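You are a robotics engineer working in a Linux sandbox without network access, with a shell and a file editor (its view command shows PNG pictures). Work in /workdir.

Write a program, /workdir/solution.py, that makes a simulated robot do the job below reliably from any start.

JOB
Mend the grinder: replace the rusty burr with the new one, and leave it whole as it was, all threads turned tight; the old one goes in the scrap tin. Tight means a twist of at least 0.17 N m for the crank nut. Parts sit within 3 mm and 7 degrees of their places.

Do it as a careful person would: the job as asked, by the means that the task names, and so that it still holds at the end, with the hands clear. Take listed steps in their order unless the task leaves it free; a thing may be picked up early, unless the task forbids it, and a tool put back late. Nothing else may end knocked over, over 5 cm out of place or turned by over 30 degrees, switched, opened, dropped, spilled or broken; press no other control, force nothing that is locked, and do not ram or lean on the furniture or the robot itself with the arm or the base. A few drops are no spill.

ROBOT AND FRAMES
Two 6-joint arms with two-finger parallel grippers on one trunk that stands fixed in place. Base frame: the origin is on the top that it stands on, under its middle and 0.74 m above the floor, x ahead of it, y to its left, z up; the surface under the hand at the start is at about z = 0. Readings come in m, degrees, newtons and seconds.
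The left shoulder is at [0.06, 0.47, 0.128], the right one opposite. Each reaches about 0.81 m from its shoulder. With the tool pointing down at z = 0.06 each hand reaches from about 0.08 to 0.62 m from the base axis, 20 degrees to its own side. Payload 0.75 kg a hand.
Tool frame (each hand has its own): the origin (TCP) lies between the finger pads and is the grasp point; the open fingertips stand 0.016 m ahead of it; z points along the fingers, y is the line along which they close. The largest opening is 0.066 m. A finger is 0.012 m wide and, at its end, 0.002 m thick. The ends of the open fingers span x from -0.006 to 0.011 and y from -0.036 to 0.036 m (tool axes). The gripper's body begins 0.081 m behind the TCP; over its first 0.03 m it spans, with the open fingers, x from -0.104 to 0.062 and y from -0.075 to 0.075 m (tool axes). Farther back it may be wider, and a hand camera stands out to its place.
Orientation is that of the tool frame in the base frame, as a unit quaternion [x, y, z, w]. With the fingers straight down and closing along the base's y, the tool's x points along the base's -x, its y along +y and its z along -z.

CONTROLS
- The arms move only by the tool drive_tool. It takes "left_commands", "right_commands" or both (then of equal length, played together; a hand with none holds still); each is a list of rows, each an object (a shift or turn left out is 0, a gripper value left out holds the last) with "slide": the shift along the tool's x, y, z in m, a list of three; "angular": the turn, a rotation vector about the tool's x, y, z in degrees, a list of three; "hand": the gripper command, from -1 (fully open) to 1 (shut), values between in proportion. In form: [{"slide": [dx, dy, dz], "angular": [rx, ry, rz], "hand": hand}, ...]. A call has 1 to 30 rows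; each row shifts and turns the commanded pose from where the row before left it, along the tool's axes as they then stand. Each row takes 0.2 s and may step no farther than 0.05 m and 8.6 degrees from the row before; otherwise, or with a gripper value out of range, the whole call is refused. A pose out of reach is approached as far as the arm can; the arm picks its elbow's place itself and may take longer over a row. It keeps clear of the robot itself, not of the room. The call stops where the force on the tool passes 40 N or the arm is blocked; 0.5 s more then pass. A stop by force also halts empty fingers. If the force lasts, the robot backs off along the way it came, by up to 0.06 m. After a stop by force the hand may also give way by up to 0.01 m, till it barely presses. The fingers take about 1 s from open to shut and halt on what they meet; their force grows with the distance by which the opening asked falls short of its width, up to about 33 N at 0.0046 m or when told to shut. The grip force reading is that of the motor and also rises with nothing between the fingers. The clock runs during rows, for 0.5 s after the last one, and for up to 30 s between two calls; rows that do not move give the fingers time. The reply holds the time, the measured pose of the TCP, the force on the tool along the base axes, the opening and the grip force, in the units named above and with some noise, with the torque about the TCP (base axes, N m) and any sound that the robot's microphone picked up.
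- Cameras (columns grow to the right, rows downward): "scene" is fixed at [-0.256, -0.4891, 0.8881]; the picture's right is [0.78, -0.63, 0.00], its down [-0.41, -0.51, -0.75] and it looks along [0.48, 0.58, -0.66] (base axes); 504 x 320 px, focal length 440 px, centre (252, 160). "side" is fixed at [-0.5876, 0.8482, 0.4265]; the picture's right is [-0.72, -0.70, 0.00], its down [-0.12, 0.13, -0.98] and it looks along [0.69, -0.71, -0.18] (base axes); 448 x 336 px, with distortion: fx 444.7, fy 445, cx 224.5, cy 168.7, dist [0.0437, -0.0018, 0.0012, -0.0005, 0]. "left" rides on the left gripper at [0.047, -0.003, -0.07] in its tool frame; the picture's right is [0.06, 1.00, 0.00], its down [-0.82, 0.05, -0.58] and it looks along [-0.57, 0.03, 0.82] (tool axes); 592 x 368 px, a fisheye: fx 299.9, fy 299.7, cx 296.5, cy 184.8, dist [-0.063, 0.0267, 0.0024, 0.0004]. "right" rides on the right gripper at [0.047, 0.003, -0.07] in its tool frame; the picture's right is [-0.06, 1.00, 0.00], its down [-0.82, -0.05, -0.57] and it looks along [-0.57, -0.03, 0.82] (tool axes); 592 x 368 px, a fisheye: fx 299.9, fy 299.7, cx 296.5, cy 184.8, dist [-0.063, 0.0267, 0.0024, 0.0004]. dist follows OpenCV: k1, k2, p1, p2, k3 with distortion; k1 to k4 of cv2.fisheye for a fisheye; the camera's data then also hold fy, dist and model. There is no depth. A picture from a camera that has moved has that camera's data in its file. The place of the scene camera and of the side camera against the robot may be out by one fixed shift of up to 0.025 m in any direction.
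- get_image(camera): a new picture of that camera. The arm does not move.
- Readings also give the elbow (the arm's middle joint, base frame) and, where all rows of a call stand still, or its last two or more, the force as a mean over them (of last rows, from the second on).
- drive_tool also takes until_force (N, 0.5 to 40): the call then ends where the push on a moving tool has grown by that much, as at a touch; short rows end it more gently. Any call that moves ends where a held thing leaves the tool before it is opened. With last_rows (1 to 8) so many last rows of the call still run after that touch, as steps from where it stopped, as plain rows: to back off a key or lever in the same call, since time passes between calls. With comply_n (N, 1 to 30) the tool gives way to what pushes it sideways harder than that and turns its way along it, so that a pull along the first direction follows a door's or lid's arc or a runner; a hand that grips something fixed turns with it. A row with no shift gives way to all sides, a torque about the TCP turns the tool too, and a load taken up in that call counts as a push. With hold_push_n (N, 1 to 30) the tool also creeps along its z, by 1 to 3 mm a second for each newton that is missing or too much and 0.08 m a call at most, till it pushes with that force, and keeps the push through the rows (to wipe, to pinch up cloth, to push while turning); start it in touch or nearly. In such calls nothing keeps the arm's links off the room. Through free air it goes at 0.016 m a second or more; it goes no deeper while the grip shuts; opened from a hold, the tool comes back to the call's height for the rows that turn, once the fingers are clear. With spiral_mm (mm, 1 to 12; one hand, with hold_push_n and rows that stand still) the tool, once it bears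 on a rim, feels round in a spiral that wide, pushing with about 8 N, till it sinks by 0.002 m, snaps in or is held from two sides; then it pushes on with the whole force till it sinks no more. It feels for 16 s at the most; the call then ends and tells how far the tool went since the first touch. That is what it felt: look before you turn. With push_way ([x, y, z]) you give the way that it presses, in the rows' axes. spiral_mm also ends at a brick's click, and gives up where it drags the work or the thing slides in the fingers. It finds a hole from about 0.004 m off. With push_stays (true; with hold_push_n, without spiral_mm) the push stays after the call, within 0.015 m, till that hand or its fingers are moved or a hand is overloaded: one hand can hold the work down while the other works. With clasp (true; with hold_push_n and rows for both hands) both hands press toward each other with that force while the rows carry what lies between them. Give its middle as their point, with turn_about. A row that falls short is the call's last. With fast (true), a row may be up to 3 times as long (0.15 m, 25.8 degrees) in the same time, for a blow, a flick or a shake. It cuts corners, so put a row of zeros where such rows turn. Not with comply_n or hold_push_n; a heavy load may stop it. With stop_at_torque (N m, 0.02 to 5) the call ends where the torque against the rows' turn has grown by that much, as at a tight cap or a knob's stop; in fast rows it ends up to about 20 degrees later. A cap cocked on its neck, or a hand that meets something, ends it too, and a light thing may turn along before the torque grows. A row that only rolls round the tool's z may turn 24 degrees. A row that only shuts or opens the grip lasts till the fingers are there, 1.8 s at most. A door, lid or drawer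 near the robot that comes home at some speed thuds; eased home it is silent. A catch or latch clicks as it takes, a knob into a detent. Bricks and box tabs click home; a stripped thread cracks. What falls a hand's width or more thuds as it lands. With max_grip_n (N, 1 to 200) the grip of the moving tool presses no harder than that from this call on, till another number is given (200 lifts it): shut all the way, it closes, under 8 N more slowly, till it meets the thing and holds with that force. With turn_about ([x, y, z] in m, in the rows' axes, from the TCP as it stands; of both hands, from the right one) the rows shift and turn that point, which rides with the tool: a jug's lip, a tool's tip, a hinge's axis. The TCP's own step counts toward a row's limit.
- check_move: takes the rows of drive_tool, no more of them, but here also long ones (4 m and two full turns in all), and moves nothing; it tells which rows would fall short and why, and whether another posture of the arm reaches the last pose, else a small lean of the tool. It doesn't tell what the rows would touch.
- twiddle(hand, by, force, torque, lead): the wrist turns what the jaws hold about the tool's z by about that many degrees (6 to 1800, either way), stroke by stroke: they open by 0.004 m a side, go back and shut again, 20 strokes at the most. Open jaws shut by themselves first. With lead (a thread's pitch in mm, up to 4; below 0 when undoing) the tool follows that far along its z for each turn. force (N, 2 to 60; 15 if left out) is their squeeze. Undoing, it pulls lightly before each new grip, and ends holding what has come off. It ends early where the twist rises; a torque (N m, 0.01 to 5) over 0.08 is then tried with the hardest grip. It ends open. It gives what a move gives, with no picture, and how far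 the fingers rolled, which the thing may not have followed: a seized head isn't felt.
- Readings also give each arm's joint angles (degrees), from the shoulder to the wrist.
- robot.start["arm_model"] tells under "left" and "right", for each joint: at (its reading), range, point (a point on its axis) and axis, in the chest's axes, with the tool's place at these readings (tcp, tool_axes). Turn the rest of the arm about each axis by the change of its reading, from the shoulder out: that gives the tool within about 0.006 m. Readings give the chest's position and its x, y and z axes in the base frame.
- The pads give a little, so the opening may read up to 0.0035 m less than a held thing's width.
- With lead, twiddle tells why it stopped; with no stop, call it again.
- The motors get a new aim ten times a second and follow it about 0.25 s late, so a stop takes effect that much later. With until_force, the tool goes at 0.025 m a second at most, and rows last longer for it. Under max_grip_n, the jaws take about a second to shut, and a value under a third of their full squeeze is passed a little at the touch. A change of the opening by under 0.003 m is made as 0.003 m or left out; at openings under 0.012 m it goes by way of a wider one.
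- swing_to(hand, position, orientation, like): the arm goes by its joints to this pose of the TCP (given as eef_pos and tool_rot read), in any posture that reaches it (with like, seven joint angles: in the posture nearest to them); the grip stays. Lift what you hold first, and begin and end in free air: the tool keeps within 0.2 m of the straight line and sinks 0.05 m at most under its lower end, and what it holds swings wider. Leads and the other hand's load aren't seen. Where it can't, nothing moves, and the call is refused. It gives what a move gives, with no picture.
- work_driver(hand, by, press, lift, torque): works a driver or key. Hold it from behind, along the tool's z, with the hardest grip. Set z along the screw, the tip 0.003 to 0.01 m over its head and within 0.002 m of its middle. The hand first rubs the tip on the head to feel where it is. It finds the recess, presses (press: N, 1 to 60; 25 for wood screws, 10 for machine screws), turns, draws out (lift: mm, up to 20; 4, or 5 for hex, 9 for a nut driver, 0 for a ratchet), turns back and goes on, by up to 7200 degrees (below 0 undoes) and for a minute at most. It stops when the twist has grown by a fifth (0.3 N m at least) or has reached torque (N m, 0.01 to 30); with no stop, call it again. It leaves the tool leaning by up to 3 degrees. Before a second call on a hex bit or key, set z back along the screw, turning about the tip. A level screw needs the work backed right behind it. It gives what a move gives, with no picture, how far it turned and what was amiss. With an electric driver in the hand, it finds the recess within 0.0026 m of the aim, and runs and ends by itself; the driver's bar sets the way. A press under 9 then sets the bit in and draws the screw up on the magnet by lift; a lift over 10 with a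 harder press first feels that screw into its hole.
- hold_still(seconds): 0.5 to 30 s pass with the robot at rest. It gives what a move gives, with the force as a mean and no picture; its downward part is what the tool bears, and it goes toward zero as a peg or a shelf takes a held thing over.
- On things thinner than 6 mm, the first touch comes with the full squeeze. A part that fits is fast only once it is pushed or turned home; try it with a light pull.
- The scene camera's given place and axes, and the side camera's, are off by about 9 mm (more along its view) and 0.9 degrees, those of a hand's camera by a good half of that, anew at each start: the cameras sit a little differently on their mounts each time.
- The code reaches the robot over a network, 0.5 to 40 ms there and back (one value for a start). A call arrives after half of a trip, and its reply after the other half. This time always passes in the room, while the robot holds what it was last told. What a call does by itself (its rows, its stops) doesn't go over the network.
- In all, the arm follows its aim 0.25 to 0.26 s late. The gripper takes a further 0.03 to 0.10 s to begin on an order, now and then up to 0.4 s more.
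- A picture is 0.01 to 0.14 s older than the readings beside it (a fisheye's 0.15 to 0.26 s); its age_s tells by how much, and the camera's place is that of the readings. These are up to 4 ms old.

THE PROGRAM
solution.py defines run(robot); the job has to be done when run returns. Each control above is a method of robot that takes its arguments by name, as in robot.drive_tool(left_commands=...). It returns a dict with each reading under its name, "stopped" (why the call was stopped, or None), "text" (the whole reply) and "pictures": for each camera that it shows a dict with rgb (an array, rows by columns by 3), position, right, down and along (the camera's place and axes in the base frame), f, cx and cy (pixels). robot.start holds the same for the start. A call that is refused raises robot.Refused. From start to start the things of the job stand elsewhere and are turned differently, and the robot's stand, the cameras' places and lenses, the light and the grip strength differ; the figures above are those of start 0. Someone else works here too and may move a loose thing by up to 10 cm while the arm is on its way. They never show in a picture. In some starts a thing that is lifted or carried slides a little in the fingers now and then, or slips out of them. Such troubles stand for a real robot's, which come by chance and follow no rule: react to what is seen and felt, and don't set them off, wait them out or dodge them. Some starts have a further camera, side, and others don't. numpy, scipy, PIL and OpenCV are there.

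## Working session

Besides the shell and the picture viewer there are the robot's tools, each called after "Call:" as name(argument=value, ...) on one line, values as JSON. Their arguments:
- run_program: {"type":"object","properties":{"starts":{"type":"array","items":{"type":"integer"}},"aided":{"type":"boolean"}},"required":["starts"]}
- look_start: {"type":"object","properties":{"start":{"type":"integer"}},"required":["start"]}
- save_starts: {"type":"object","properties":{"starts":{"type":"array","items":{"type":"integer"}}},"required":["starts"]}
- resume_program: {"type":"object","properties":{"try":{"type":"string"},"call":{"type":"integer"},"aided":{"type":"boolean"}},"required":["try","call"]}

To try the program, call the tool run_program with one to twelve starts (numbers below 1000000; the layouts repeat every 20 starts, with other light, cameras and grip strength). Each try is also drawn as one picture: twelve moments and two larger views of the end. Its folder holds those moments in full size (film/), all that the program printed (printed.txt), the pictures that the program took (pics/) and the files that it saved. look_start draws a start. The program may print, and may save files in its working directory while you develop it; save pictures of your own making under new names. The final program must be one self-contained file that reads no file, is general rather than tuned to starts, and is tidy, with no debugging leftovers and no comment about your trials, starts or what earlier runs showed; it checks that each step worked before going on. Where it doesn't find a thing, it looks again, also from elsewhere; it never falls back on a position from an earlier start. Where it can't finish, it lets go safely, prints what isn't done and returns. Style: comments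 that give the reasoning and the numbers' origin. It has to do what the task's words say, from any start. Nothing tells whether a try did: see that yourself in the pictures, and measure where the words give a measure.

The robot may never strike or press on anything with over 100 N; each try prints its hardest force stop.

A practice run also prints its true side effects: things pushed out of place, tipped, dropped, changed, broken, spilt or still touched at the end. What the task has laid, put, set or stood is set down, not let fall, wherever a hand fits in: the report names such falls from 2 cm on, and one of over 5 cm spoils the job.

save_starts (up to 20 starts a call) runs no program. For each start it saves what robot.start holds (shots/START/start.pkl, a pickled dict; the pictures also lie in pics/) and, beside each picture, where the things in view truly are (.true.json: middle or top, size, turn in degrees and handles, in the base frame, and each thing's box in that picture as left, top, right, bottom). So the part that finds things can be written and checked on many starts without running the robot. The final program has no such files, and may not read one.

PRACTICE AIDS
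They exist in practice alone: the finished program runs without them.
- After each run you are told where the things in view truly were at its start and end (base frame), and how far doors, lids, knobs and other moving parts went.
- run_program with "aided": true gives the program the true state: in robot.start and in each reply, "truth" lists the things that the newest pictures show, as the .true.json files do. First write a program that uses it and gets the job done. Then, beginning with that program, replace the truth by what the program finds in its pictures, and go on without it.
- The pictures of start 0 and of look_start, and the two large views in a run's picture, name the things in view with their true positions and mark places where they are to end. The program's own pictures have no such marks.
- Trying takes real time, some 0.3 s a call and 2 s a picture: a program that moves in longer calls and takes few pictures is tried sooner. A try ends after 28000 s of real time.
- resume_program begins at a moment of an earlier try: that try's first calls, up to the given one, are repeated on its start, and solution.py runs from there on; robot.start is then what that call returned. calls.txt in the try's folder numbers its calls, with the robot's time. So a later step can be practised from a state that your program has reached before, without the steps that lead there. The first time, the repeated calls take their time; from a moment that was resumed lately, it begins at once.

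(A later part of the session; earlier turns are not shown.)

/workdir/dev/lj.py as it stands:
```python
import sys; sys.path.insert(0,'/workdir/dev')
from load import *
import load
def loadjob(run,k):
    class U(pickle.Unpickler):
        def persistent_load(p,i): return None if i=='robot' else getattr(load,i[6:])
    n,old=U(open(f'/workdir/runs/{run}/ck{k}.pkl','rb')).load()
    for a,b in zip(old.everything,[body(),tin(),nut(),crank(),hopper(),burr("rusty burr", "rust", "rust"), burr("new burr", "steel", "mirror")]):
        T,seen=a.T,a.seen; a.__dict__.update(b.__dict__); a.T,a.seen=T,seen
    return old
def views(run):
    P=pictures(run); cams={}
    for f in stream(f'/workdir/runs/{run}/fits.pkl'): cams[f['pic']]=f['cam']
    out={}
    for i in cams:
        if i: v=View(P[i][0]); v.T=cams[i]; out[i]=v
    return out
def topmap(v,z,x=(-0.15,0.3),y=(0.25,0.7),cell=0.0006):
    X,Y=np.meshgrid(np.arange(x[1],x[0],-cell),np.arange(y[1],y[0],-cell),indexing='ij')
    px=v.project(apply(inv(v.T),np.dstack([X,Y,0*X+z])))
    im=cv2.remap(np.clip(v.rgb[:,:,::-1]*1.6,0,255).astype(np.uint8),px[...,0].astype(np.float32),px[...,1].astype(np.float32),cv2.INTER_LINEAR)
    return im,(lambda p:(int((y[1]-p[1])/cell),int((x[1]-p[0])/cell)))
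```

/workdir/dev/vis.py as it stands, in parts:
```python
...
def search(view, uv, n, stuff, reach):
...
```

```bash
cd /workdir; cat dev/gateset.py dev/gatefit.py; cat dev/brief.sh; cat build.py; ls src dev runs | head -150
```

```text
"""in-hand pictures at the gate, with the true place of the part's middle in the camera's frame"""
import sys,re; sys.path.insert(0,'/workdir/dev')
from lj import *
S=[]
for pat in sys.argv[1].split(','):
  for d in sorted(glob.glob('/workdir/runs/'+pat)):
    run=d.split('/')[-1]; txt=open(d+'/out.txt').read().split('\n')
    try: job=loadjob(run,1)
    except Exception: continue
    B=job.body.T; L=list(stream(d+'/log.pkl')); P=pictures(run); F=list(stream(d+'/fits.pkl'))
    tb=[np.array(t['centre'])*1000 for t in L[0][2]['truth'] if t['name']=='rusty burr' or t['name']=='grinder hopper'][0]
    for j,l in enumerate(txt):
        m=re.search(r'weigh (.*?) \[',l)
        if m: name=m.group(1)
        m=re.search(r'^\[(\d+) p(\d+).*over gate .* at \[(.*?)\] yaw (\S+) tilt (\S+) \| truth@\d+ \[(.*?)\] yaw (\S+) tilt (\S+)',l)
        if m:
            p=int(m.group(2)); est=np.array(m.group(3).split(),float); tr=np.array(m.group(6).split(),float)
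            e=(rot(yaw_of(B)*UP)@(tr-tb*(1,1,0))-(est-B[:3,3]*1000))*MM
            fs=[f for f in F if f['pic']==p and f['name']==name]
            f=max(fs,key=lambda f:f['share']*(f['count']>=16))
            side=P[p][1]; hand=job.hands[side=='right']
            S.append(dict(run=run,pic=p,name=name,picture=P[p][0],side=side,width=P[p][2][side+'_gripper_width'],eye=hand.eye,cam=f['cam'],T=f['T'],guess=fs[0]['guess'],e=e,tilt=float(m.group(8)),count=f['count'],share=f['share']))
pickle.dump(S,open('/workdir/dev/gateset.pkl','wb')); print(len(S))
for s in S:
    if s['name']=='crank': print(s['run'],s['pic'],s['side'],s['count'],round(s['share'],2),rot(-heading_of(s['cam']@inv(s['eye']))*UP)@s['e']*1000,s['tilt'])
import sys; sys.path.insert(0,'/workdir/dev')
from lj import *
S=[s for s in pickle.load(open('/workdir/dev/gateset.pkl','rb')) if abs(np.linalg.det(s['T'])-1)<1e-3]
OLD={'crank nut':np.array([0,0,.188]),'crank':crank().middle[:3,3],'hopper':hopper().middle[:3,3],'new burr':burr('','steel','mirror').middle[:3,3]}
for s in S:
    v=View(s['picture']); v.T=s['cam']; hide_fingers(v,s['width'],inv(s['eye'])); s['view']=v; s['hand']=s['cam']@inv(s['eye'])
    s['true']=apply(s['cam']@s['T'],OLD[s['name']])+s['e']
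def test(part,spread=(3,1,3,1,4,3),keep=lambda s:True,verbose=False,tag=''):
    E=[]
    for s in S:
        if s['name']!=part.name or not keep(s): continue
        T=s['cam']@s['guess']
        for _ in range(2):
            f=measure(s['view'],part,T,spread,(),about=inv(inv(s['hand'])@T)@pose(PAD)); T=f.T
        R=rot(-heading_of(s['hand'])*UP)
        e=R@(s['true']-apply(T,OLD[part.name]))*1000
        sw=(R@gap(s['cam']@s['T'],T)[3:])[1]/DEG
        E.append(np.r_[e,sw,f.share,f.count]); s['new']=T
        if verbose: print(s['run'],s['pic'],E[-1],s['tilt'])
    E=np.array(E); print(tag,len(E),'mean',E.mean(0),'std',E.std(0)[:4],'max',np.abs(E[:,:3]).max(0)); return E
#!/bin/bash
# brief.sh NNN : one summary block per start
for d in /workdir/runs/$1_*; do echo "== $(basename $d) $(tail -1 $d/out.txt | cut -c1-60) pecks $(grep -c ' peck ' $d/out.txt) asbefore $(grep -c 'as before' $d/out.txt)"; grep -E "SETBACK|STOPPED|not tight|not weighed" $d/out.txt | cut -c1-150; done
"""python3 build.py dev [run step] | final"""
import sys,glob,re
src=''.join(open(f).read() for f in sorted(glob.glob('/workdir/src/*.py')))
if sys.argv[1]=='dev':
    src=open('/workdir/dev/debug.py').read()+''.join(l for l in src.splitlines(True) if not l.rstrip().endswith('#F'))
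    if len(sys.argv)>2: src=src.replace('RESUME = None',f'RESUME = ({sys.argv[2]!r},{int(sys.argv[3])})')
else:
    src=''.join(l for l in src.splitlines(True) if not l.rstrip().endswith('#D')).replace('  #F\n','\n')
compile(src,'solution.py','exec')
open('/workdir/solution.py','w').write(src); print(len(src.splitlines()),'lines')
dev:
__pycache__
ba.py
brief.sh
cal.py
debug.py
dims.py
drops.py
ed.py
exp.py
exp_check.py
exp_creep.py
exp_drop.py
exp_spiral.py
fing.py
fing2.py
gate.py
gatefit.py
gateset.pkl
gateset.py
geo.py
hopyaw.py
idtest.py
kin.py
lag.py
lagspan.py
lj.py
load.py
motion.py
p.pkl
plot.py
spottest.py
stats.py
t1.py
trace.py
turnrows.pkl
turnscore.py
turnset.pkl
turnset.py
turntest.py
vis.py
zoom.py

runs:
002_start0
003_start0
004_start0
004_start4
005_start0
005_start4
006_start0
006_start4
007_start0
008_start0
009_start0
010_start0
011_start0
012_start0
013_start0
014_start0
015_start0
016_start0
016_start4
017_start4
018_start1
018_start12
018_start7
019_start1
019_start12
019_start7
020_start1
021_start12
022_start10
022_start11
022_start2
022_start3
022_start5
022_start6
022_start8
022_start9
023_start10
023_start11
023_start13
023_start14
023_start15
023_start17
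023_start2
023_start3
023_start4
023_start5
023_start7
023_start9
024_start10
024_start16
024_start18
024_start19
024_start6
024_start8
025_start10
025_start18
025_start20
025_start21
025_start22
025_start23
025_start24
025_start6
026_start25
026_start26
026_start27
026_start28
026_start29
026_start30
026_start31
026_start32
026_start33
026_start34
026_start35
026_start36
027_start34
028_start32
029_start26
030_start26
030_start27
030_start31
030_start32
030_start37
030_start38

src:
a_base.py
b_vision.py
c_model.py
d_hand.py
e_room.py
f_scene.py
g_job.py
```

```bash
cd /workdir; cat dev/ed.py; for f in src/z* dev/devlib.py; do [ -f $f ] && cat $f; done; bash dev/brief.sh 030
```

```text
def sub(path, old, new, count=1):
    path='/workdir/src/'+path
    s=open(path).read(); assert old in s, (path, old); open(path,'w').write(s.replace(old,new,count))
def between(path, a, b, new):
    path='/workdir/src/'+path
    s=open(path).read(); i=s.index(a); j=s.index(b,i+1) if b else len(s); open(path,'w').write(s[:i]+new+s[j:])
A,B,C,D,E,F,G='a_base.py','b_vision.py','c_model.py','d_hand.py','e_room.py','f_scene.py','g_job.py'
== 030_start26 [650 p80 962s] END 0 961.6 pecks 2 asbefore 0
[272 p39 438s] SETBACK the left arm fell short
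[317 p46 497s] SETBACK the new burr does not lie as it did
[330 p49 518s] SETBACK the new burr is not where it was
[395 p58 608s] SETBACK the hopper does not lie as it did
== 030_start27 [557 p66 856s] END 0 856.1 pecks 0 asbefore 1
[119 p15 238s] SETBACK the right arm stopped in row 1 (right hand): the force on the tool passed its limit at 42 N (the readings are from after the st
== 030_start31 [605 p68 884s] END 0 884.0 pecks 3 asbefore 0
[183 p25 313s] SETBACK the hopper slipped out of the fingers
== 030_start32 [558 p64 866s] END 0 865.8 pecks 0 asbefore 1
[521 p57 818s]   not tight 0.09 [0.   0.13 0.15 0.22 0.22 0.19 0.18 0.11 0.11 0.06 0.04] 0.0235
== 030_start37 [550 p62 826s] END 0 825.6 pecks 0 asbefore 1
== 030_start38 [607 p69 928s] END 0 928.1 pecks 3 asbefore 0
```

```bash
cd /workdir; cat dev/debug.py; cat dev/lj.py; cat dev/zoom.py; grep -h "creep" runs/030_start27/out.txt | sed -n 1,30p | cut -c1-170
```

```text
# ---- development helpers, prepended to the development build only
import pickle, os, sys, time, json
import numpy as np
np.set_printoptions(suppress=True, precision=2, linewidth=220)
RESUME = None
class Rec:
    def __init__(s, robot):
        s.robot=robot; s.start=robot.start; s.Refused=robot.Refused; s.n=0; s.f=open('out.txt','w'); s.last=robot.start
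        s.truth={}; s.log=open('log.pkl','wb'); s.pics=0; s.fits=open('fits.pkl','wb'); s.t0=time.time()
        s.keep('start',{},robot.start)
    def keep(s,n,k,r):
        for t in r.get('truth') or []:
            if 'centre' in t or 'top' in t: s.truth[t['name']]=dict(t,call=s.n)
        if 't' in r: s.last=r
        pickle.dump((n,k,r),s.log); s.log.flush()
    def __getattr__(s,n):
        def f(**k):
            r=getattr(s.robot,n)(**k); s.n+=1
            if n=='get_image': s.pics+=1
            s.keep(n,k,r)
            if r.get('stopped'): say('  stopped:',r['stopped'][:110])
            for l in r.get('text','').split('\n'):
                if 'sound' in l.lower() or 'heard' in l.lower(): say('  ',l[:150])
            return r
        return f
REC=None
def recorded(robot):
    global REC
    REC=Rec(robot); return REC
def say(*a):
    if REC is None: print(*a)
    else: print(f'[{REC.n} p{REC.pics} {REC.last.get("t",0):.0f}s]',*a,file=REC.f,flush=True)
def mmdeg(g): return np.r_[g[:3]*1000,g[3:]/DEG]
NAMES={'grinder':'grinder hopper','crank':'grinder crank','hopper':'grinder hopper'}
def versus(thing,hand=None):
    T=thing.T if hand is None else hand.T@hand.held
    m=(T@thing.middle)[:3,3]
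    s=f'at {np.round(m*1000,1)} yaw {yaw_of(T)/DEG:.1f} tilt {tilt_of(T)/DEG:.1f}'
    t=REC and REC.truth.get(NAMES.get(thing.name,thing.name))
    if t: s+=f' | truth@{t["call"]} {np.array(t.get("centre",t.get("top")))*1000} yaw {t.get("yaw",0)+90} tilt {t.get("tilt")}'
    return s
def trace(view,thing,solids,hiding,guess,found):
    if REC is None: return
    if not hasattr(view,'n'): view.n=REC.pics
    e=outline(view,solids,found.T,hiding,4) if found.count else outline(view,solids,inv(view.T)@guess,hiding,4)
    g=np.zeros(0,bool)
    if len(e.pixels):
        off,sure=find_edges(view,e,2); g=(sure>0)&(np.abs(off)<1.2)
    pickle.dump(dict(pic=view.n,call=REC.n,name=thing.name,px=e.pixels,good=g,share=found.share,count=found.count,T=found.T,guess=inv(view.T)@guess,cam=view.T),REC.fits); REC.fits.flush()
def checkpoint(job,k):
    class P(pickle.Pickler):
        def persistent_id(p,o):
            if o is REC: return 'robot'
            if isinstance(o,type) and globals().get(o.__name__) is o: return 'class:'+o.__name__
    P(open(f'ck{k}.pkl','wb')).dump((REC.n,job)); say('checkpoint',k,'call',REC.n)
def resumed(make):
    if not RESUME: return make(),0
    class U(pickle.Unpickler):
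        def persistent_load(p,i): return REC if i=='robot' else globals()[i[6:]]
    REC.n,old=U(open(f'/workdir/runs/{RESUME[0]}/ck{RESUME[1]}.pkl','rb')).load()
    for a,b in zip(old.everything,[body(),tin(),nut(),crank(),hopper(),burr("rusty burr", "rust", "rust"), burr("new burr", "steel", "mirror")]):
        T,seen=a.T,a.seen; a.__dict__.update(b.__dict__); a.T,a.seen=T,seen
    return old,RESUME[1]
import sys; sys.path.insert(0,'/workdir/dev')
from load import *
import load
def loadjob(run,k):
    class U(pickle.Unpickler):
        def persistent_load(p,i): return None if i=='robot' else getattr(load,i[6:])
    n,old=U(open(f'/workdir/runs/{run}/ck{k}.pkl','rb')).load()
    for a,b in zip(old.everything,[body(),tin(),nut(),crank(),hopper(),burr("rusty burr", "rust", "rust"), burr("new burr", "steel", "mirror")]):
        T,seen=a.T,a.seen; a.__dict__.update(b.__dict__); a.T,a.seen=T,seen
    return old
def views(run):
    P=pictures(run); cams={}
    for f in stream(f'/workdir/runs/{run}/fits.pkl'): cams[f['pic']]=f['cam']
    out={}
    for i in cams:
        if i: v=View(P[i][0]); v.T=cams[i]; out[i]=v
    return out
def topmap(v,z,x=(-0.15,0.3),y=(0.25,0.7),cell=0.0006):
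    X,Y=np.meshgrid(np.arange(x[1],x[0],-cell),np.arange(y[1],y[0],-cell),indexing='ij')
    px=v.project(apply(inv(v.T),np.dstack([X,Y,0*X+z])))
    im=cv2.remap(np.clip(v.rgb[:,:,::-1]*1.6,0,255).astype(np.uint8),px[...,0].astype(np.float32),px[...,1].astype(np.float32),cv2.INTER_LINEAR)
    return im,(lambda p:(int((y[1]-p[1])/cell),int((x[1]-p[0])/cell)))
"""zoom.py run pics name [half]: crops round the best fit of a thing"""
import sys; sys.path.insert(0,'/workdir/dev')
from load import *
ims=[]
name=sys.argv[2]; S=int(sys.argv[3]) if len(sys.argv)>3 else 400
for spec in sys.argv[1].split('+'):
    run,idx=spec.split(':'); P=pictures(run); F=list(stream(f'/workdir/runs/{run}/fits.pkl'))
    for i in map(int,idx.split(',')):
        fs=[f for f in F if f['pic']==i and f['name']==name and len(f['px'])]
        if not fs: print('none',i); continue
        f=max(fs,key=lambda f:f['count']*(1.5-0.5/max(f['share'],.01))); v=View(P[i][0])
        lo,hi=f['px'].min(0),f['px'].max(0); px=(lo+hi)/2; half=(hi-lo).max()*0.65+4; s=S/2/half
        M=np.array([[-s,0,S/2+s*px[0]],[0,-s,S/2+s*px[1]]])
        im=cv2.warpAffine(np.ascontiguousarray(P[i][0]['rgb'][:,:,::-1]),M,(S,S),flags=cv2.INTER_CUBIC)
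        for u,g in zip(f['px'],f['good']): cv2.circle(im,tuple(np.round((M@np.r_[u,1])*8).astype(int)),10,(255,255,0) if g else (255,0,255),-1,cv2.LINE_AA,3)
        cv2.putText(im,f"{run[4:]} {i} {f['share']:.2f}/{f['count']}",(3,14),0,0.5,(0,255,255),1); ims.append(im)
grid(ims,1600//S,'/workdir/v/a.png')
[105 p15 228s]     creep [ 0.52  0.26  7.8  -0.1   0.23 -0.26] 0.0 [0.  0.9 2.9]
[106 p15 228s]     creep [-0.26  0.19  6.58  0.    0.47  0.29] 0.0 [0.8 2.2 2.1]
[107 p15 229s]     creep [ 0.82 -0.04  4.14 -0.01  0.14  0.29] 0.0 [0.7 0.4 1.6]
[108 p15 230s]     creep [ 0.22  0.55  3.02  0.05  0.36 -0.02] 0.0 [-0.8  1.   2.2]
[109 p15 230s]     creep [ 0.11  0.35  2.8   0.09  0.4  -0.  ] 0.8 [-0.8  1.2  1.8]
[110 p15 231s]     creep [-0.13  0.16  0.65  0.03  0.43  0.01] 0.0 [-1.2  1.9  2.1]
[111 p15 232s]     creep [-0.22 -0.07 -0.67  0.04  0.43  0.01] 0.0 [-2.  -1.3  9.4]
[112 p15 233s]     creep [-0.21 -0.05 -0.79  0.08  0.42  0.01] 1.9 [-2.4 -2.5 14.1]
[113 p15 234s]     creep [-0.2   0.04 -1.06  0.11  0.42  0.01] 3.6 [-1.1 -4.3 18.9]
[114 p15 234s]     creep [-0.01  0.56 -1.45  0.23  0.39 -0.01] 5.2 [-2.  -4.7 21.6]
[115 p15 235s]     creep [ 0.18  1.65 -3.31  0.37  0.37 -0.06] 0.0 [-0.7 -5.5 24.7]
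[116 p15 236s]     creep [ 0.17  1.65 -3.31  0.37  0.36 -0.12] 2.0 [-2.9 -7.  31.5]
[117 p15 236s]     creep [ 0.18  1.76 -3.34  0.42  0.34 -0.12] 4.0 [-4.  -9.  38.8]
[128 p17 249s]     creep [ 0.04 -0.53  7.53  0.05  0.17  0.04] 0.0 [-1.   3.3  1.9]
[129 p17 249s]     creep [-0.13 -0.02  6.05  0.05  0.23  0.02] 0.0 [-0.6  0.3  2.7]
[130 p17 250s]     creep [ 0.17  0.61  4.79  0.14  0.21 -0.01] 0.0 [-1.4  0.3  2.8]
[131 p17 251s]     creep [ 0.41  0.13  3.8   0.11  0.22 -0.  ] 0.0 [-0.1  2.9  2.3]
[132 p17 252s]     creep [0.75 0.23 2.48 0.09 0.23 0.02] 0.0 [0.3 1.3 2.8]
[133 p17 252s]     creep [0.68 0.17 1.45 0.19 0.22 0.01] 0.0 [0.8 0.8 2.5]
[134 p17 253s]     creep [ 1.13  0.69 -0.67  0.19  0.19 -0.01] 0.0 [ 0.3 -0.5  4.7]
[135 p17 254s]     creep [ 1.13  0.61 -0.68  0.18  0.19 -0.02] 2.0 [ 1.6  0.2 10.1]
[136 p17 254s]     creep [ 1.13  0.69 -0.67  0.19  0.19 -0.01] 4.0 [ 0.3 -1.4 16.3]
[137 p17 255s]     creep [ 1.12  0.69 -0.67  0.19  0.18 -0.07] 6.0 [-1.1 -5.  22.8]
[138 p17 256s]     creep [ 1.15  0.85 -0.67  0.28  0.14 -0.05] 8.0 [-2.7 -8.4 33.8]
[169 p23 298s]     creep [ 0.55  0.59  7.23  0.16 -0.07  0.11] 0.0 [0.3 0.3 2.2]
[170 p23 299s]     creep [ 0.92  0.21  5.17  0.01 -0.2   0.2 ] 0.0 [1.3 0.5 2.6]
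[171 p23 300s]     creep [-1.09 -0.05  3.11  0.04  0.38 -0.07] 0.0 [0.2 0.3 2.1]
[172 p23 301s]     creep [-1.23 -0.2   2.99  0.02  0.39 -0.07] 0.9 [-0.8  1.9  1.2]
[173 p23 301s]     creep [-0.94  0.07  1.46 -0.03  0.42 -0.07] 0.0 [-0.2  0.9  2.4]
[174 p23 302s]     creep [-0.88  0.02 -0.04  0.04  0.36 -0.09] 0.0 [0.6 1.1 2.4]
```

```bash
cd /workdir; for s in 26 31 38; do echo == $s; grep -n -B16 -A3 " peck " runs/030_start$s/out.txt | cut -c1-210 | head -90; done
```

```text
== 26
345-[490 p69 718s]     creep [ 1.09  0.04 28.35  1.19 -0.33 -0.08] 0.0 [-0.9  1.7  1.1]
346-[491 p69 718s]     creep [-0.36 -0.17 26.31  1.18  0.03  0.1 ] 0.0 [ 1.6 -1.8  2.4]
347-[492 p69 719s]     creep [-0.6  -0.64 25.29  1.05  0.12  0.14] 0.0 [ 1.3 -1.9  2.4]
348-[493 p69 720s]     creep [-0.45 -0.67 24.48  1.04  0.12  0.16] 0.0 [ 0.5 -2.2  2.6]
349-[494 p69 720s]     creep [-0.45  0.03 21.87  1.18  0.14  0.2 ] 0.0 [ 0.4 -2.9  2.4]
350-[495 p69 721s]     creep [-0.78 -0.29 19.67  1.16  0.15  0.17] 0.0 [ 1.2 -2.5  2.8]
351-[496 p69 722s]     creep [-0.45 -0.73 18.01  0.99  0.13  0.21] 0.0 [-0.2 -1.3  3.2]
352-[497 p69 723s]     creep [ 0.42  0.18 16.46  1.22 -0.24 -0.17] 0.0 [ 0.9 -2.   2.4]
353-[498 p69 723s]     creep [-0.74 -0.44 14.46  1.08  0.16 -0.01] 0.0 [-0.5 -0.9  2.2]
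354-[499 p69 724s]     creep [ 0.96 -0.18 13.99  1.14 -0.28  0.27] 0.5 [ 0.7 -1.6  2.6]
355-[500 p69 725s]     creep [ 0.35  0.2  12.05  1.24 -0.17  0.25] 0.0 [ 0.9 -1.8  2.4]
356-[501 p69 726s]     creep [ 0.5  -0.   11.16  1.18 -0.1   0.32] 0.0 [ 0.8 -3.4  6.9]
357-[502 p69 726s]     creep [ 0.48  0.05 11.13  1.17 -0.11  0.32] 1.0 [ 2.  -4.5  7.9]
358-[503 p69 727s]     creep [ 0.46 -0.04 11.18  0.94 -0.19  0.32] 3.0 [ 1.5 -2.7  8.7]
359-[504 p69 728s]     creep [ 0.35 -0.06 11.07  0.76 -0.24  0.33] 4.9 [ 1.4 -2.4 11.6]
360-[505 p69 728s]     creep [ 0.34 -0.06 11.09  0.59 -0.3   0.33] 6.9 [ 0.4 -2.6 11.7]
361:[505 p69 728s]     peck 1.2 0.0 0.0
362-[508 p69 731s]     creep [ 0.33  0.06 16.53  0.15  0.12 -0.01] 0.0 [ 3.3 -7.7  2.3]
363-[509 p69 732s]     creep [ 0.15  0.06 14.59  0.1   0.1   0.03] 0.0 [ 2.5 -8.1  1.6]
364-[510 p69 733s]     creep [ 0.12 -0.12 13.71  0.04  0.09  0.03] 0.0 [ 3.3 -8.4  2. ]
365-[511 p69 734s]     creep [ 0.24  0.25 12.93  0.12  0.09  0.07] 0.0 [ 3.1 -8.3  1.8]
366-[512 p69 734s]     creep [ 0.1   0.08 12.31  0.04  0.08  0.04] 0.0 [ 2.4 -5.   1.2]
367-[513 p69 735s]     creep [ 0.1  -0.28 12.02 -0.08  0.11 -0.  ] 0.7 [ 2. -5.  2.]
368-[514 p69 736s]     creep [ 0.14 -0.4  11.13 -0.21  0.05  0.  ] 1.8 [ 3.  -6.8  4.5]
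369-[515 p69 736s]     creep [ 0.14 -0.42 11.02 -0.39  0.01  0.05] 3.7 [ 2.7 -6.3  5.6]
370-[516 p69 737s]     creep [ 0.1  -0.49 11.03 -0.67 -0.09  0.06] 5.7 [ 1.5 -5.5  6.4]
371-[517 p69 738s]     creep [ 0.1  -0.52 11.03 -0.88 -0.17  0.  ] 7.7 [ 1.4 -3.8  8. ]
372:[517 p69 738s]     peck -0.5999999999999998 1.0392304845413263 0.0
373-[520 p69 741s]     creep [ 0.31 -0.71 15.12  0.47 -0.24 -0.21] 0.0 [ 1.3 -2.8  1.5]
374-[521 p69 742s]     creep [ 0.06 -0.72 12.61  0.45 -0.09  0.11] 0.0 [ 2.1 -2.9  2.1]
375-[522 p69 742s]     creep [ 0.08 -0.68 12.53  0.46 -0.19  0.08] 0.9 [ 1.1 -4.3  1.7]
== 31
266-[403 p55 602s]   note crank at [ 90.  118.7  20.1] yaw 35.3 tilt 0.0 | truth@403 [ 93. 120.  20.] yaw 36.0 tilt 0
267-[408 p55 607s]   at grip [-0.48 -0.68 -0.79 -0.   -0.06 -0.01]
268-[412 p56 611s]   weigh crank [-0.38  0.02  0.97  0.26 -0.93  0.54] 0.92 151
269-[416 p57 622s]   calibrate left [ 0.3   0.06 -0.26 -0.36 -0.26  0.53] 0.89 166
270-[416 p57 622s]   weigh crank [ 0.   -0.09  0.03  0.02  0.25 -0.07] 0.94 152
271-[416 p57 622s]   over gate [-0.24  3.04 33.25  0.5   0.03 -0.23] at [292.1  11.2 221.9] yaw -0.3 tilt 0.5 | truth@416 [295.  12. 223.] yaw 0.0 tilt 1
272-[417 p57 623s]     creep [ 0.46 -0.73 29.64  0.02  0.26 -0.17] 0.0 [-2.4  3.1 -1.2]
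273-[418 p57 623s]     creep [ 0.8  -1.61 28.42 -0.18  0.19 -0.14] 0.0 [ 0.  -2.7  2.4]
274-[419 p57 624s]     creep [-0.02 -1.32 27.04 -0.07  0.48 -0.14] 0.0 [-0.2 -1.8  2.3]
275-[420 p57 625s]     creep [-0.22  0.62 26.15  0.44  0.56 -0.17] 0.0 [ 1.9 -1.4  1.7]
276-[421 p57 626s]     creep [-0.12  0.71 25.97  0.47  0.57 -0.16] 0.8 [ 0.8 -2.1  2.3]
277-[422 p57 626s]     creep [-0.37  0.88 24.68  0.53  0.64 -0.11] 0.0 [ 3.2 -6.6  8.3]
278-[423 p57 627s]     creep [-0.1   0.44 24.65  0.32  0.5  -0.09] 2.0 [ 3.  -4.8  9.5]
279-[424 p57 628s]     creep [-0.18  0.5  24.62  0.02  0.33 -0.04] 3.9 [ 2.6 -4.1 10.7]
280-[425 p57 628s]     creep [-0.19  0.52 24.62 -0.3   0.14  0.02] 5.9 [ 1.7 -2.9 12.2]
281-[426 p57 629s]     creep [-0.23  0.52 24.57 -0.5   0.1   0.04] 7.9 [ 2.3 -3.1 12.5]
282:[426 p57 629s]     peck 1.2 0.0 0.0
283-[428 p57 631s]     creep [ 1.76 -0.58 33.68 -0.15 -0.52 -0.04] 2.5 [-3.6  5.9 -2.7]
284-[429 p57 632s]     creep [ 1.13 -2.37 34.16 -0.7  -0.37 -0.14] 5.0 [-1.8  2.4 -0.3]
285-[430 p57 633s]     creep [ 0.83 -0.52 31.5   0.16 -0.05 -0.08] 0.0 [-2.9  5.4 -2.1]
286-[431 p57 633s]     creep [ 0.72 -0.74 30.71  0.28  0.01 -0.11] 1.2 [-3.2  4.7 -1.9]
287-[432 p57 634s]     creep [ 1.02 -0.79 28.6   0.23  0.01 -0.02] 0.0 [ 2.4 -2.8  2.5]
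288-[433 p57 635s]     creep [ 0.19  0.3  27.83  0.54  0.34  0.14] 0.0 [ 2.7 -2.8  2.7]
289-[434 p57 636s]     creep [-0.1   0.17 27.75  0.5   0.43  0.14] 0.9 [ 1.1 -2.2  2. ]
290-[435 p57 636s]     creep [-0.9  -0.05 25.67  0.52  0.57 -0.31] 0.0 [ 1.3 -2.   2.4]
291-[436 p57 637s]     creep [-0.52 -0.35 25.08  0.42  0.53 -0.28] 0.0 [ 0.5 -1.5  3.5]
292-[437 p57 638s]     creep [-0.91 -0.47 22.46  0.42  0.62 -0.26] 0.0 [ 1.8 -4.1  2.4]
293-[438 p57 638s]     creep [-1.18 -0.57 21.37  0.43  0.64 -0.27] 0.0 [ 1.7 -3.3  1.8]
294-[441 p57 641s]     creep [-0.24 -0.53 15.94  0.08  0.1  -0.1 ] 1.4 [ 4.  -9.2  1.2]
295-[442 p57 642s]     creep [ 0.09 -0.56 15.2   0.09 -0.04 -0.03] 2.7 [  5.5 -10.5   2.5]
296-[443 p57 642s]     creep [ 0.27 -0.44 11.7   0.05 -0.16  0.02] 0.0 [  6.3 -12.4   1. ]
297-[444 p57 643s]     creep [ 0.27 -0.45 11.7  -0.09 -0.23  0.04] 1.0 [  4.9 -12.8   2.8]
298-[445 p57 644s]     creep [-0.09 -0.45 10.78 -0.24 -0.22  0.11] 2.1 [  5.3 -12.7   3.5]
299-[446 p57 644s]     creep [-0.09 -0.45 10.78 -0.24 -0.22  0.11] 4.1 [  4.9 -11.1   4.2]
300-[447 p57 645s]     creep [-0.12 -0.33 10.74 -0.47 -0.36  0.15] 6.0 [ 4.9 -9.8  6.4]
301:[447 p57 645s]     peck 1.2 0.0 0.0
302-[449 p57 647s]     creep [-0.12 -0.86 19.64  0.53 -0.   -0.15] 1.3 [-6.5  9.1 -4.4]
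303-[450 p57 648s]     creep [ 0.02 -1.31 19.33  0.5  -0.01 -0.16] 3.0 [-2.7  1.5  2.1]
304-[451 p57 649s]     creep [-0.12 -1.62 18.4   0.43  0.01 -0.06] 4.1 [-0.1 -3.1  3.4]
305-[452 p57 649s]     creep [-0.1  -1.34 14.9   0.56 -0.01  0.06] 0.0 [ 0.1 -4.9  2.7]
306-[453 p57 650s]     creep [-0.33 -0.84 14.4   0.85 -0.22 -0.08] 0.5 [ 1.6 -6.7  3. ]
307-[454 p57 651s]     creep [-0.32 -0.68 12.53  0.9  -0.2  -0.05] 0.0 [ 1.2 -5.2  2.6]
308-[455 p57 652s]     creep [-0.3  -0.62 12.27  0.93 -0.25 -0.01] 0.7 [ 0.6 -6.5  2.7]
309-[456 p57 652s]     creep [-0.47 -0.89 10.73  0.96 -0.26 -0.03] 0.0 [ 1.2 -7.1  7.9]
310-[457 p57 653s]     creep [-0.48 -0.8  10.71  0.84 -0.31 -0.01] 2.0 [ 1.4 -6.1  8.9]
311-[458 p57 654s]     creep [-0.48 -0.8  10.78  0.62 -0.47  0.01] 4.1 [ 1.2 -6.5 10.4]
312-[459 p57 654s]     creep [-0.56 -0.73 10.77  0.41 -0.58  0.04] 6.0 [ 0.9 -5.9 11.3]
313:[459 p57 654s]     peck -0.5999999999999998 1.0392304845413263 0.0
314-[461 p57 656s]     creep [ 0.39 -1.48 20.2  -0.08 -0.48 -0.48] 4.1 [ 3.9 -7.5 -0.7]
315-[462 p57 657s]     creep [ 0.91 -1.41 20.28 -0.13 -0.52 -0.21] 6.2 [ 0.2 -1.4 -5. ]
316-[463 p57 658s]     creep [ 0.87 -1.41 20.36 -0.14 -0.49 -0.14] 8.3 [ 3.6 -7.8 -0.1]
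== 38
182-[301 p46 484s]   over gate [ 0.08 -0.17 24.52  0.74  1.87  0.14] at [291.6 152.1 132.5] yaw -179.9 tilt 2.0 | truth@301 [294. 150. 132.] yaw 0.0 tilt 2
183-[305 p46 488s]     creep [ 0.16 -0.32 20.31 -0.28 -0.33  0.03] 1.6 [ 4.1 -4.4 -1.3]
184-[306 p46 488s]     creep [-0.16 -0.59 18.62 -0.53 -0.3   0.21] 0.0 [ 3.7 -4.   0.5]
185-[307 p46 489s]     creep [-0.06 -0.65 18.24 -0.55 -0.43 -0.09] 1.6 [ 2.4 -2.5  0.1]
186-[308 p46 490s]     creep [ 0.05 -0.43 16.83 -0.61 -0.53 -0.03] 0.0 [ 1.4 -2.9  1.1]
187-[309 p46 490s]     creep [-0.52  0.41 14.16 -0.54 -0.53 -0.21] 0.0 [ 3.1 -3.5  0.3]
188-[310 p46 491s]     creep [ 1.01  1.27 13.44 -0.29 -1.08 -0.4 ] 0.0 [ 1.7 -0.8  0.2]
189-[311 p46 492s]     creep [ 1.    0.8  11.95 -0.54 -1.12  0.03] 0.0 [ 2.7 -2.   0.8]
190-[312 p46 493s]     creep [ 0.94  0.77 11.74 -0.55 -1.13  0.03] 0.8 [-0.3  0.  -0.5]
191-[313 p46 494s]     creep [ 1.67  0.07 11.72 -0.74 -1.3   0.06] 2.8 [-0.5  2.   1.7]
192-[314 p46 494s]     creep [ 2.29 -0.78 12.07 -0.97 -1.45  0.11] 5.1 [0.5 1.  4.4]
193-[315 p46 495s]     creep [ 2.09 -1.45 10.86 -1.03 -1.33  0.19] 0.0 [0.6 0.6 5. ]
194-[316 p46 496s]     creep [ 2.09 -1.64 10.55 -1.15 -1.33  0.24] 1.7 [-0.7  0.1  9. ]
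195-[317 p46 496s]     creep [ 2.43 -2.08 10.49 -1.41 -1.4   0.34] 3.6 [ 0.2  0.5 12.5]
196-[318 p46 497s]     creep [ 2.44 -2.11 10.38 -1.89 -1.71  0.56] 5.5 [ 0.2  1.3 14.3]
197-[319 p46 498s]     creep [ 2.32 -2.14 10.38 -1.95 -1.76  0.57] 7.5 [ 0.5  2.4 14.4]
198:[319 p46 498s]     peck 1.2 0.0 0.0
199-[322 p46 501s]     creep [ 0.36 -0.23 16.93  0.13 -0.14 -0.06] 0.0 [-1.2 -0.3  0.9]
200-[323 p46 502s]     creep [-0.3   0.62 14.59  0.26 -0.05 -0.03] 0.0 [ 0.8 -1.5  1.2]
201-[324 p46 502s]     creep [ 0.09  0.01 12.74  0.33  0.02 -0.02] 0.0 [-1.2  1.  -0.2]
202-[325 p46 503s]     creep [ 0.53 -0.45 12.67  0.22 -0.13 -0.01] 0.9 [-0.5 -0.2  2.1]
203-[326 p46 504s]     creep [ 0.55 -0.26 11.34  0.18 -0.16  0.05] 0.0 [-0.7 -1.2  3.2]
204-[327 p46 504s]     creep [ 0.9  -0.55 11.25  0.08 -0.26  0.02] 0.9 [ 0.2 -0.9  5. ]
205-[328 p46 505s]     creep [ 1.22 -0.9  10.75 -0.04 -0.38  0.05] 2.4 [-0.7  0.   5. ]
206-[329 p46 506s]     creep [ 1.37 -0.85 10.55 -0.08 -0.44  0.07] 4.2 [ 0.7 -0.2 10.5]
207-[330 p46 507s]     creep [ 1.61 -1.35 10.57 -0.36 -0.56  0.16] 6.2 [-0.2 -0.6 12.2]
208:[330 p46 507s]     peck -0.5999999999999998 1.0392304845413263 0.0
209-[334 p46 510s]     creep [-0.56 -0.53 14.4  -0.08 -0.58 -0.03] 0.0 [ 1.4 -0.1  0.6]
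210-[335 p46 511s]     creep [-0.55 -0.56 13.92 -0.04 -0.52 -0.02] 0.5 [-1.1  1.2 -0.4]
211-[336 p46 512s]     creep [ 1.92 -0.79 11.79  0.07 -1.07 -0.05] 0.0 [ 0.9 -0.9  1.6]
212-[337 p46 512s]     creep [ 2.76 -1.14 10.87  0.01 -1.32 -0.06] 0.0 [1.2 0.4 1.9]
213-[338 p46 513s]     creep [ 2.98 -1.33 10.61 -0.03 -1.37 -0.05] 1.7 [-0.7  0.5  3.4]
214-[339 p46 514s]     creep [ 3.3  -1.72 10.53 -0.15 -1.45 -0.01] 3.7 [-0.2  1.2  4.8]
215-[340 p46 515s]     creep [ 3.61 -1.98 10.5  -0.27 -1.56  0.01] 5.6 [0.5 1.2 8. ]
216-[341 p46 516s]     creep [ 4.1  -2.48 10.26 -0.43 -1.71  0.08] 7.4 [-0.7  2.6  9.3]
217:[341 p46 516s]     peck -0.6000000000000004 -1.039230484541326 0.0
218-[344 p46 519s]     creep [ 1.19 -0.67 17.89  0.07  0.3   0.23] 0.0 [ 0.8 -0.1  0.3]
219-[345 p46 519s]     creep [-1.02  0.44 15.09  0.23  0.64 -0.27] 0.0 [ 0.7 -1.3  1.7]
220-[346 p46 520s]     creep [-0.48  0.27 13.81  0.24  0.51 -0.26] 0.0 [0.6 0.  0.8]
```

```bash
cd /workdir; cat > dev/creepstat.py <<'E'
import re,glob,sys
import numpy as np
for d in sorted(sum([glob.glob('/workdir/runs/'+p) for p in sys.argv[1:]],[])):
    seq=[];step=''
    def flush():
        global seq
        if seq:
            a=np.array(seq)
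            # pushes that were followed by further sinking
            fz=a[:,2]; h=a[:,0]
            later=[(round(h[i],1),fz[i]) for i in range(len(a)-1) if fz[i]>6 and h[i]-h[-1]>1.5]
            print(d[-11:],step[:22].ljust(22),'n',len(a),'end h',h[-1],'fz end',fz[-1],'max',fz.max(),'pushed through',later)
        seq=[]
    for l in open(d+'/out.txt'):
        m=re.search(r'creep \[(.*?)\] (\S+) \[(.*?)\]',l)
        if m: seq.append((float(m.group(1).split()[2]),float(m.group(2)),float(m.group(3).split()[2])))
        else:
            flush()
            if '=====' in l: step=l.split('=====')[1].strip()
E
python3 dev/creepstat.py '030_*'
```

```text
030_start26 take the crank nut off n 12 end h -2.56 fz end 33.3 max 33.3 pushed through []
030_start26 take the crank off     n 12 end h -1.4 fz end 36.0 max 36.0 pushed through []
030_start26 take the hopper off    n 13 end h -4.15 fz end 19.3 max 19.3 pushed through []
030_start26 put the rusty burr in  n 9 end h 1.41 fz end 19.4 max 19.4 pushed through []
030_start26 seat the new burr      n 11 end h -2.85 fz end 29.3 max 29.3 pushed through [(np.float64(-0.8), np.float64(9.8))]
030_start26 seat the new burr      n 21 end h 0.41 fz end 14.2 max 14.2 pushed through []
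030_start26 put the hopper back    n 30 end h 0.97 fz end 8.5 max 8.5 pushed through []
030_start26 put the crank back     n 18 end h 11.09 fz end 11.7 max 11.7 pushed through []
030_start26 put the crank back     n 10 end h 11.03 fz end 8.0 max 8.0 pushed through []
030_start26 put the crank back     n 15 end h -0.85 fz end 12.1 max 12.1 pushed through [(np.float64(11.0), np.float64(7.7))]
030_start26 screw the crank nut ti n 12 end h 6.62 fz end 6.5 max 6.5 pushed through []
030_start27 take the crank nut off n 13 end h -3.34 fz end 38.8 max 38.8 pushed through [(np.float64(-0.7), np.float64(9.4)), (np.float64(-0.8), np.float64(14.1)), (np.float64(-1.1), np.float64(18.9)), (np.float64(-1.4), np.float64(21.6))]
030_start27 take the crank nut off n 11 end h -0.67 fz end 33.8 max 33.8 pushed through []
030_start27 take the crank off     n 10 end h -1.45 fz end 21.9 max 21.9 pushed through []
030_start27 take the hopper off    n 11 end h -1.68 fz end 21.2 max 21.2 pushed through []
030_start27 put the rusty burr in  n 10 end h 0.07 fz end 13.2 max 13.2 pushed through []
030_start27 seat the new burr      n 18 end h 1.58 fz end 11.9 max 11.9 pushed through []
030_start27 put the hopper back    n 31 end h 0.31 fz end 7.9 max 7.9 pushed through []
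030_start27 put the crank back     n 22 end h -0.18 fz end 10.3 max 10.3 pushed through []
030_start27 screw the crank nut ti n 11 end h 6.51 fz end 9.3 max 9.3 pushed through []
030_start31 take the crank nut off n 12 end h -1.66 fz end 21.4 max 21.4 pushed through []
030_start31 take the crank off     n 11 end h -0.97 fz end 22.0 max 22.0 pushed through []
030_start31 take the hopper off    n 10 end h -2.35 fz end 19.7 max 19.7 pushed through []
030_start31 put the rusty burr in  n 9 end h 0.94 fz end 7.6 max 7.6 pushed through []
030_start31 seat the new burr      n 14 end h 1.19 fz end 11.4 max 11.4 pushed through []
030_start31 put the hopper back    n 33 end h -0.52 fz end 8.4 max 8.4 pushed through []
030_start31 put the crank back     n 10 end h 24.57 fz end 12.5 max 12.5 pushed through []
030_start31 put the crank back     n 18 end h 10.74 fz end 6.4 max 6.4 pushed through []
030_start31 put the crank back     n 11 end h 10.77 fz end 11.3 max 11.3 pushed through []
030_start31 put the crank back     n 27 end h -1.19 fz end 13.9 max 13.9 pushed through [(np.float64(10.6), np.float64(6.2)), (np.float64(10.5), np.float64(7.2)), (np.float64(10.1), np.float64(8.0))]
030_start31 screw the crank nut ti n 9 end h 6.34 fz end 11.7 max 11.7 pushed through []
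030_start32 take the crank nut off n 11 end h -0.17 fz end 17.0 max 17.0 pushed through []
030_start32 take the crank off     n 10 end h -0.01 fz end 20.3 max 20.3 pushed through []
030_start32 take the hopper off    n 11 end h -1.17 fz end 10.3 max 10.3 pushed through []
030_start32 put the rusty burr in  n 10 end h 0.39 fz end 16.0 max 16.0 pushed through []
030_start32 seat the new burr      n 19 end h 0.23 fz end 8.1 max 8.1 pushed through []
030_start32 put the hopper back    n 32 end h 0.38 fz end 4.2 max 4.2 pushed through []
030_start32 put the crank back     n 21 end h 0.27 fz end 5.9 max 5.9 pushed through []
030_start32 screw the crank nut ti n 15 end h 5.45 fz end 9.8 max 9.8 pushed through [(np.float64(12.4), np.float64(6.2)), (np.float64(12.4), np.float64(6.6)), (np.float64(12.1), np.float64(6.8))]
030_start37 take the crank nut off n 10 end h 1.34 fz end 21.2 max 21.2 pushed through []
030_start37 take the crank off     n 8 end h -0.01 fz end 22.3 max 22.3 pushed through []
030_start37 take the hopper off    n 11 end h -1.32 fz end 12.0 max 12.0 pushed through []
030_start37 put the rusty burr in  n 10 end h -1.01 fz end 21.5 max 21.5 pushed through []
030_start37 seat the new burr      n 15 end h 0.49 fz end 10.5 max 10.5 pushed through []
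030_start37 put the hopper back    n 31 end h 0.65 fz end 7.0 max 7.7 pushed through []
030_start37 put the crank back     n 21 end h -0.21 fz end 8.9 max 8.9 pushed through []
030_start37 screw the crank nut ti n 12 end h 6.48 fz end 8.1 max 8.1 pushed through []
030_start38 take the crank nut off n 10 end h -3.07 fz end 22.0 max 22.0 pushed through []
030_start38 take the crank off     n 9 end h 6.28 fz end 12.9 max 12.9 pushed through []
030_start38 take the hopper off    n 11 end h -2.61 fz end 18.1 max 18.1 pushed through []
030_start38 put the rusty burr in  n 4 end h 5.74 fz end 5.1 max 6.4 pushed through []
030_start38 put the rusty burr in  n 9 end h 1.78 fz end 13.8 max 13.8 pushed through []
030_start38 seat the new burr      n 15 end h 10.38 fz end 14.4 max 14.4 pushed through []
030_start38 seat the new burr      n 9 end h 10.57 fz end 12.2 max 12.2 pushed through []
030_start38 seat the new burr      n 8 end h 10.26 fz end 9.3 max 9.3 pushed through []
030_start38 seat the new burr      n 15 end h 0.65 fz end 13.5 max 13.5 pushed through []
030_start38 put the hopper back    n 34 end h 0.22 fz end 12.2 max 12.2 pushed through []
030_start38 put the crank back     n 24 end h 0.84 fz end 9.4 max 9.4 pushed through []
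030_start38 screw the crank nut ti n 12 end h 6.6 fz end 14.7 max 14.8 pushed through []
```

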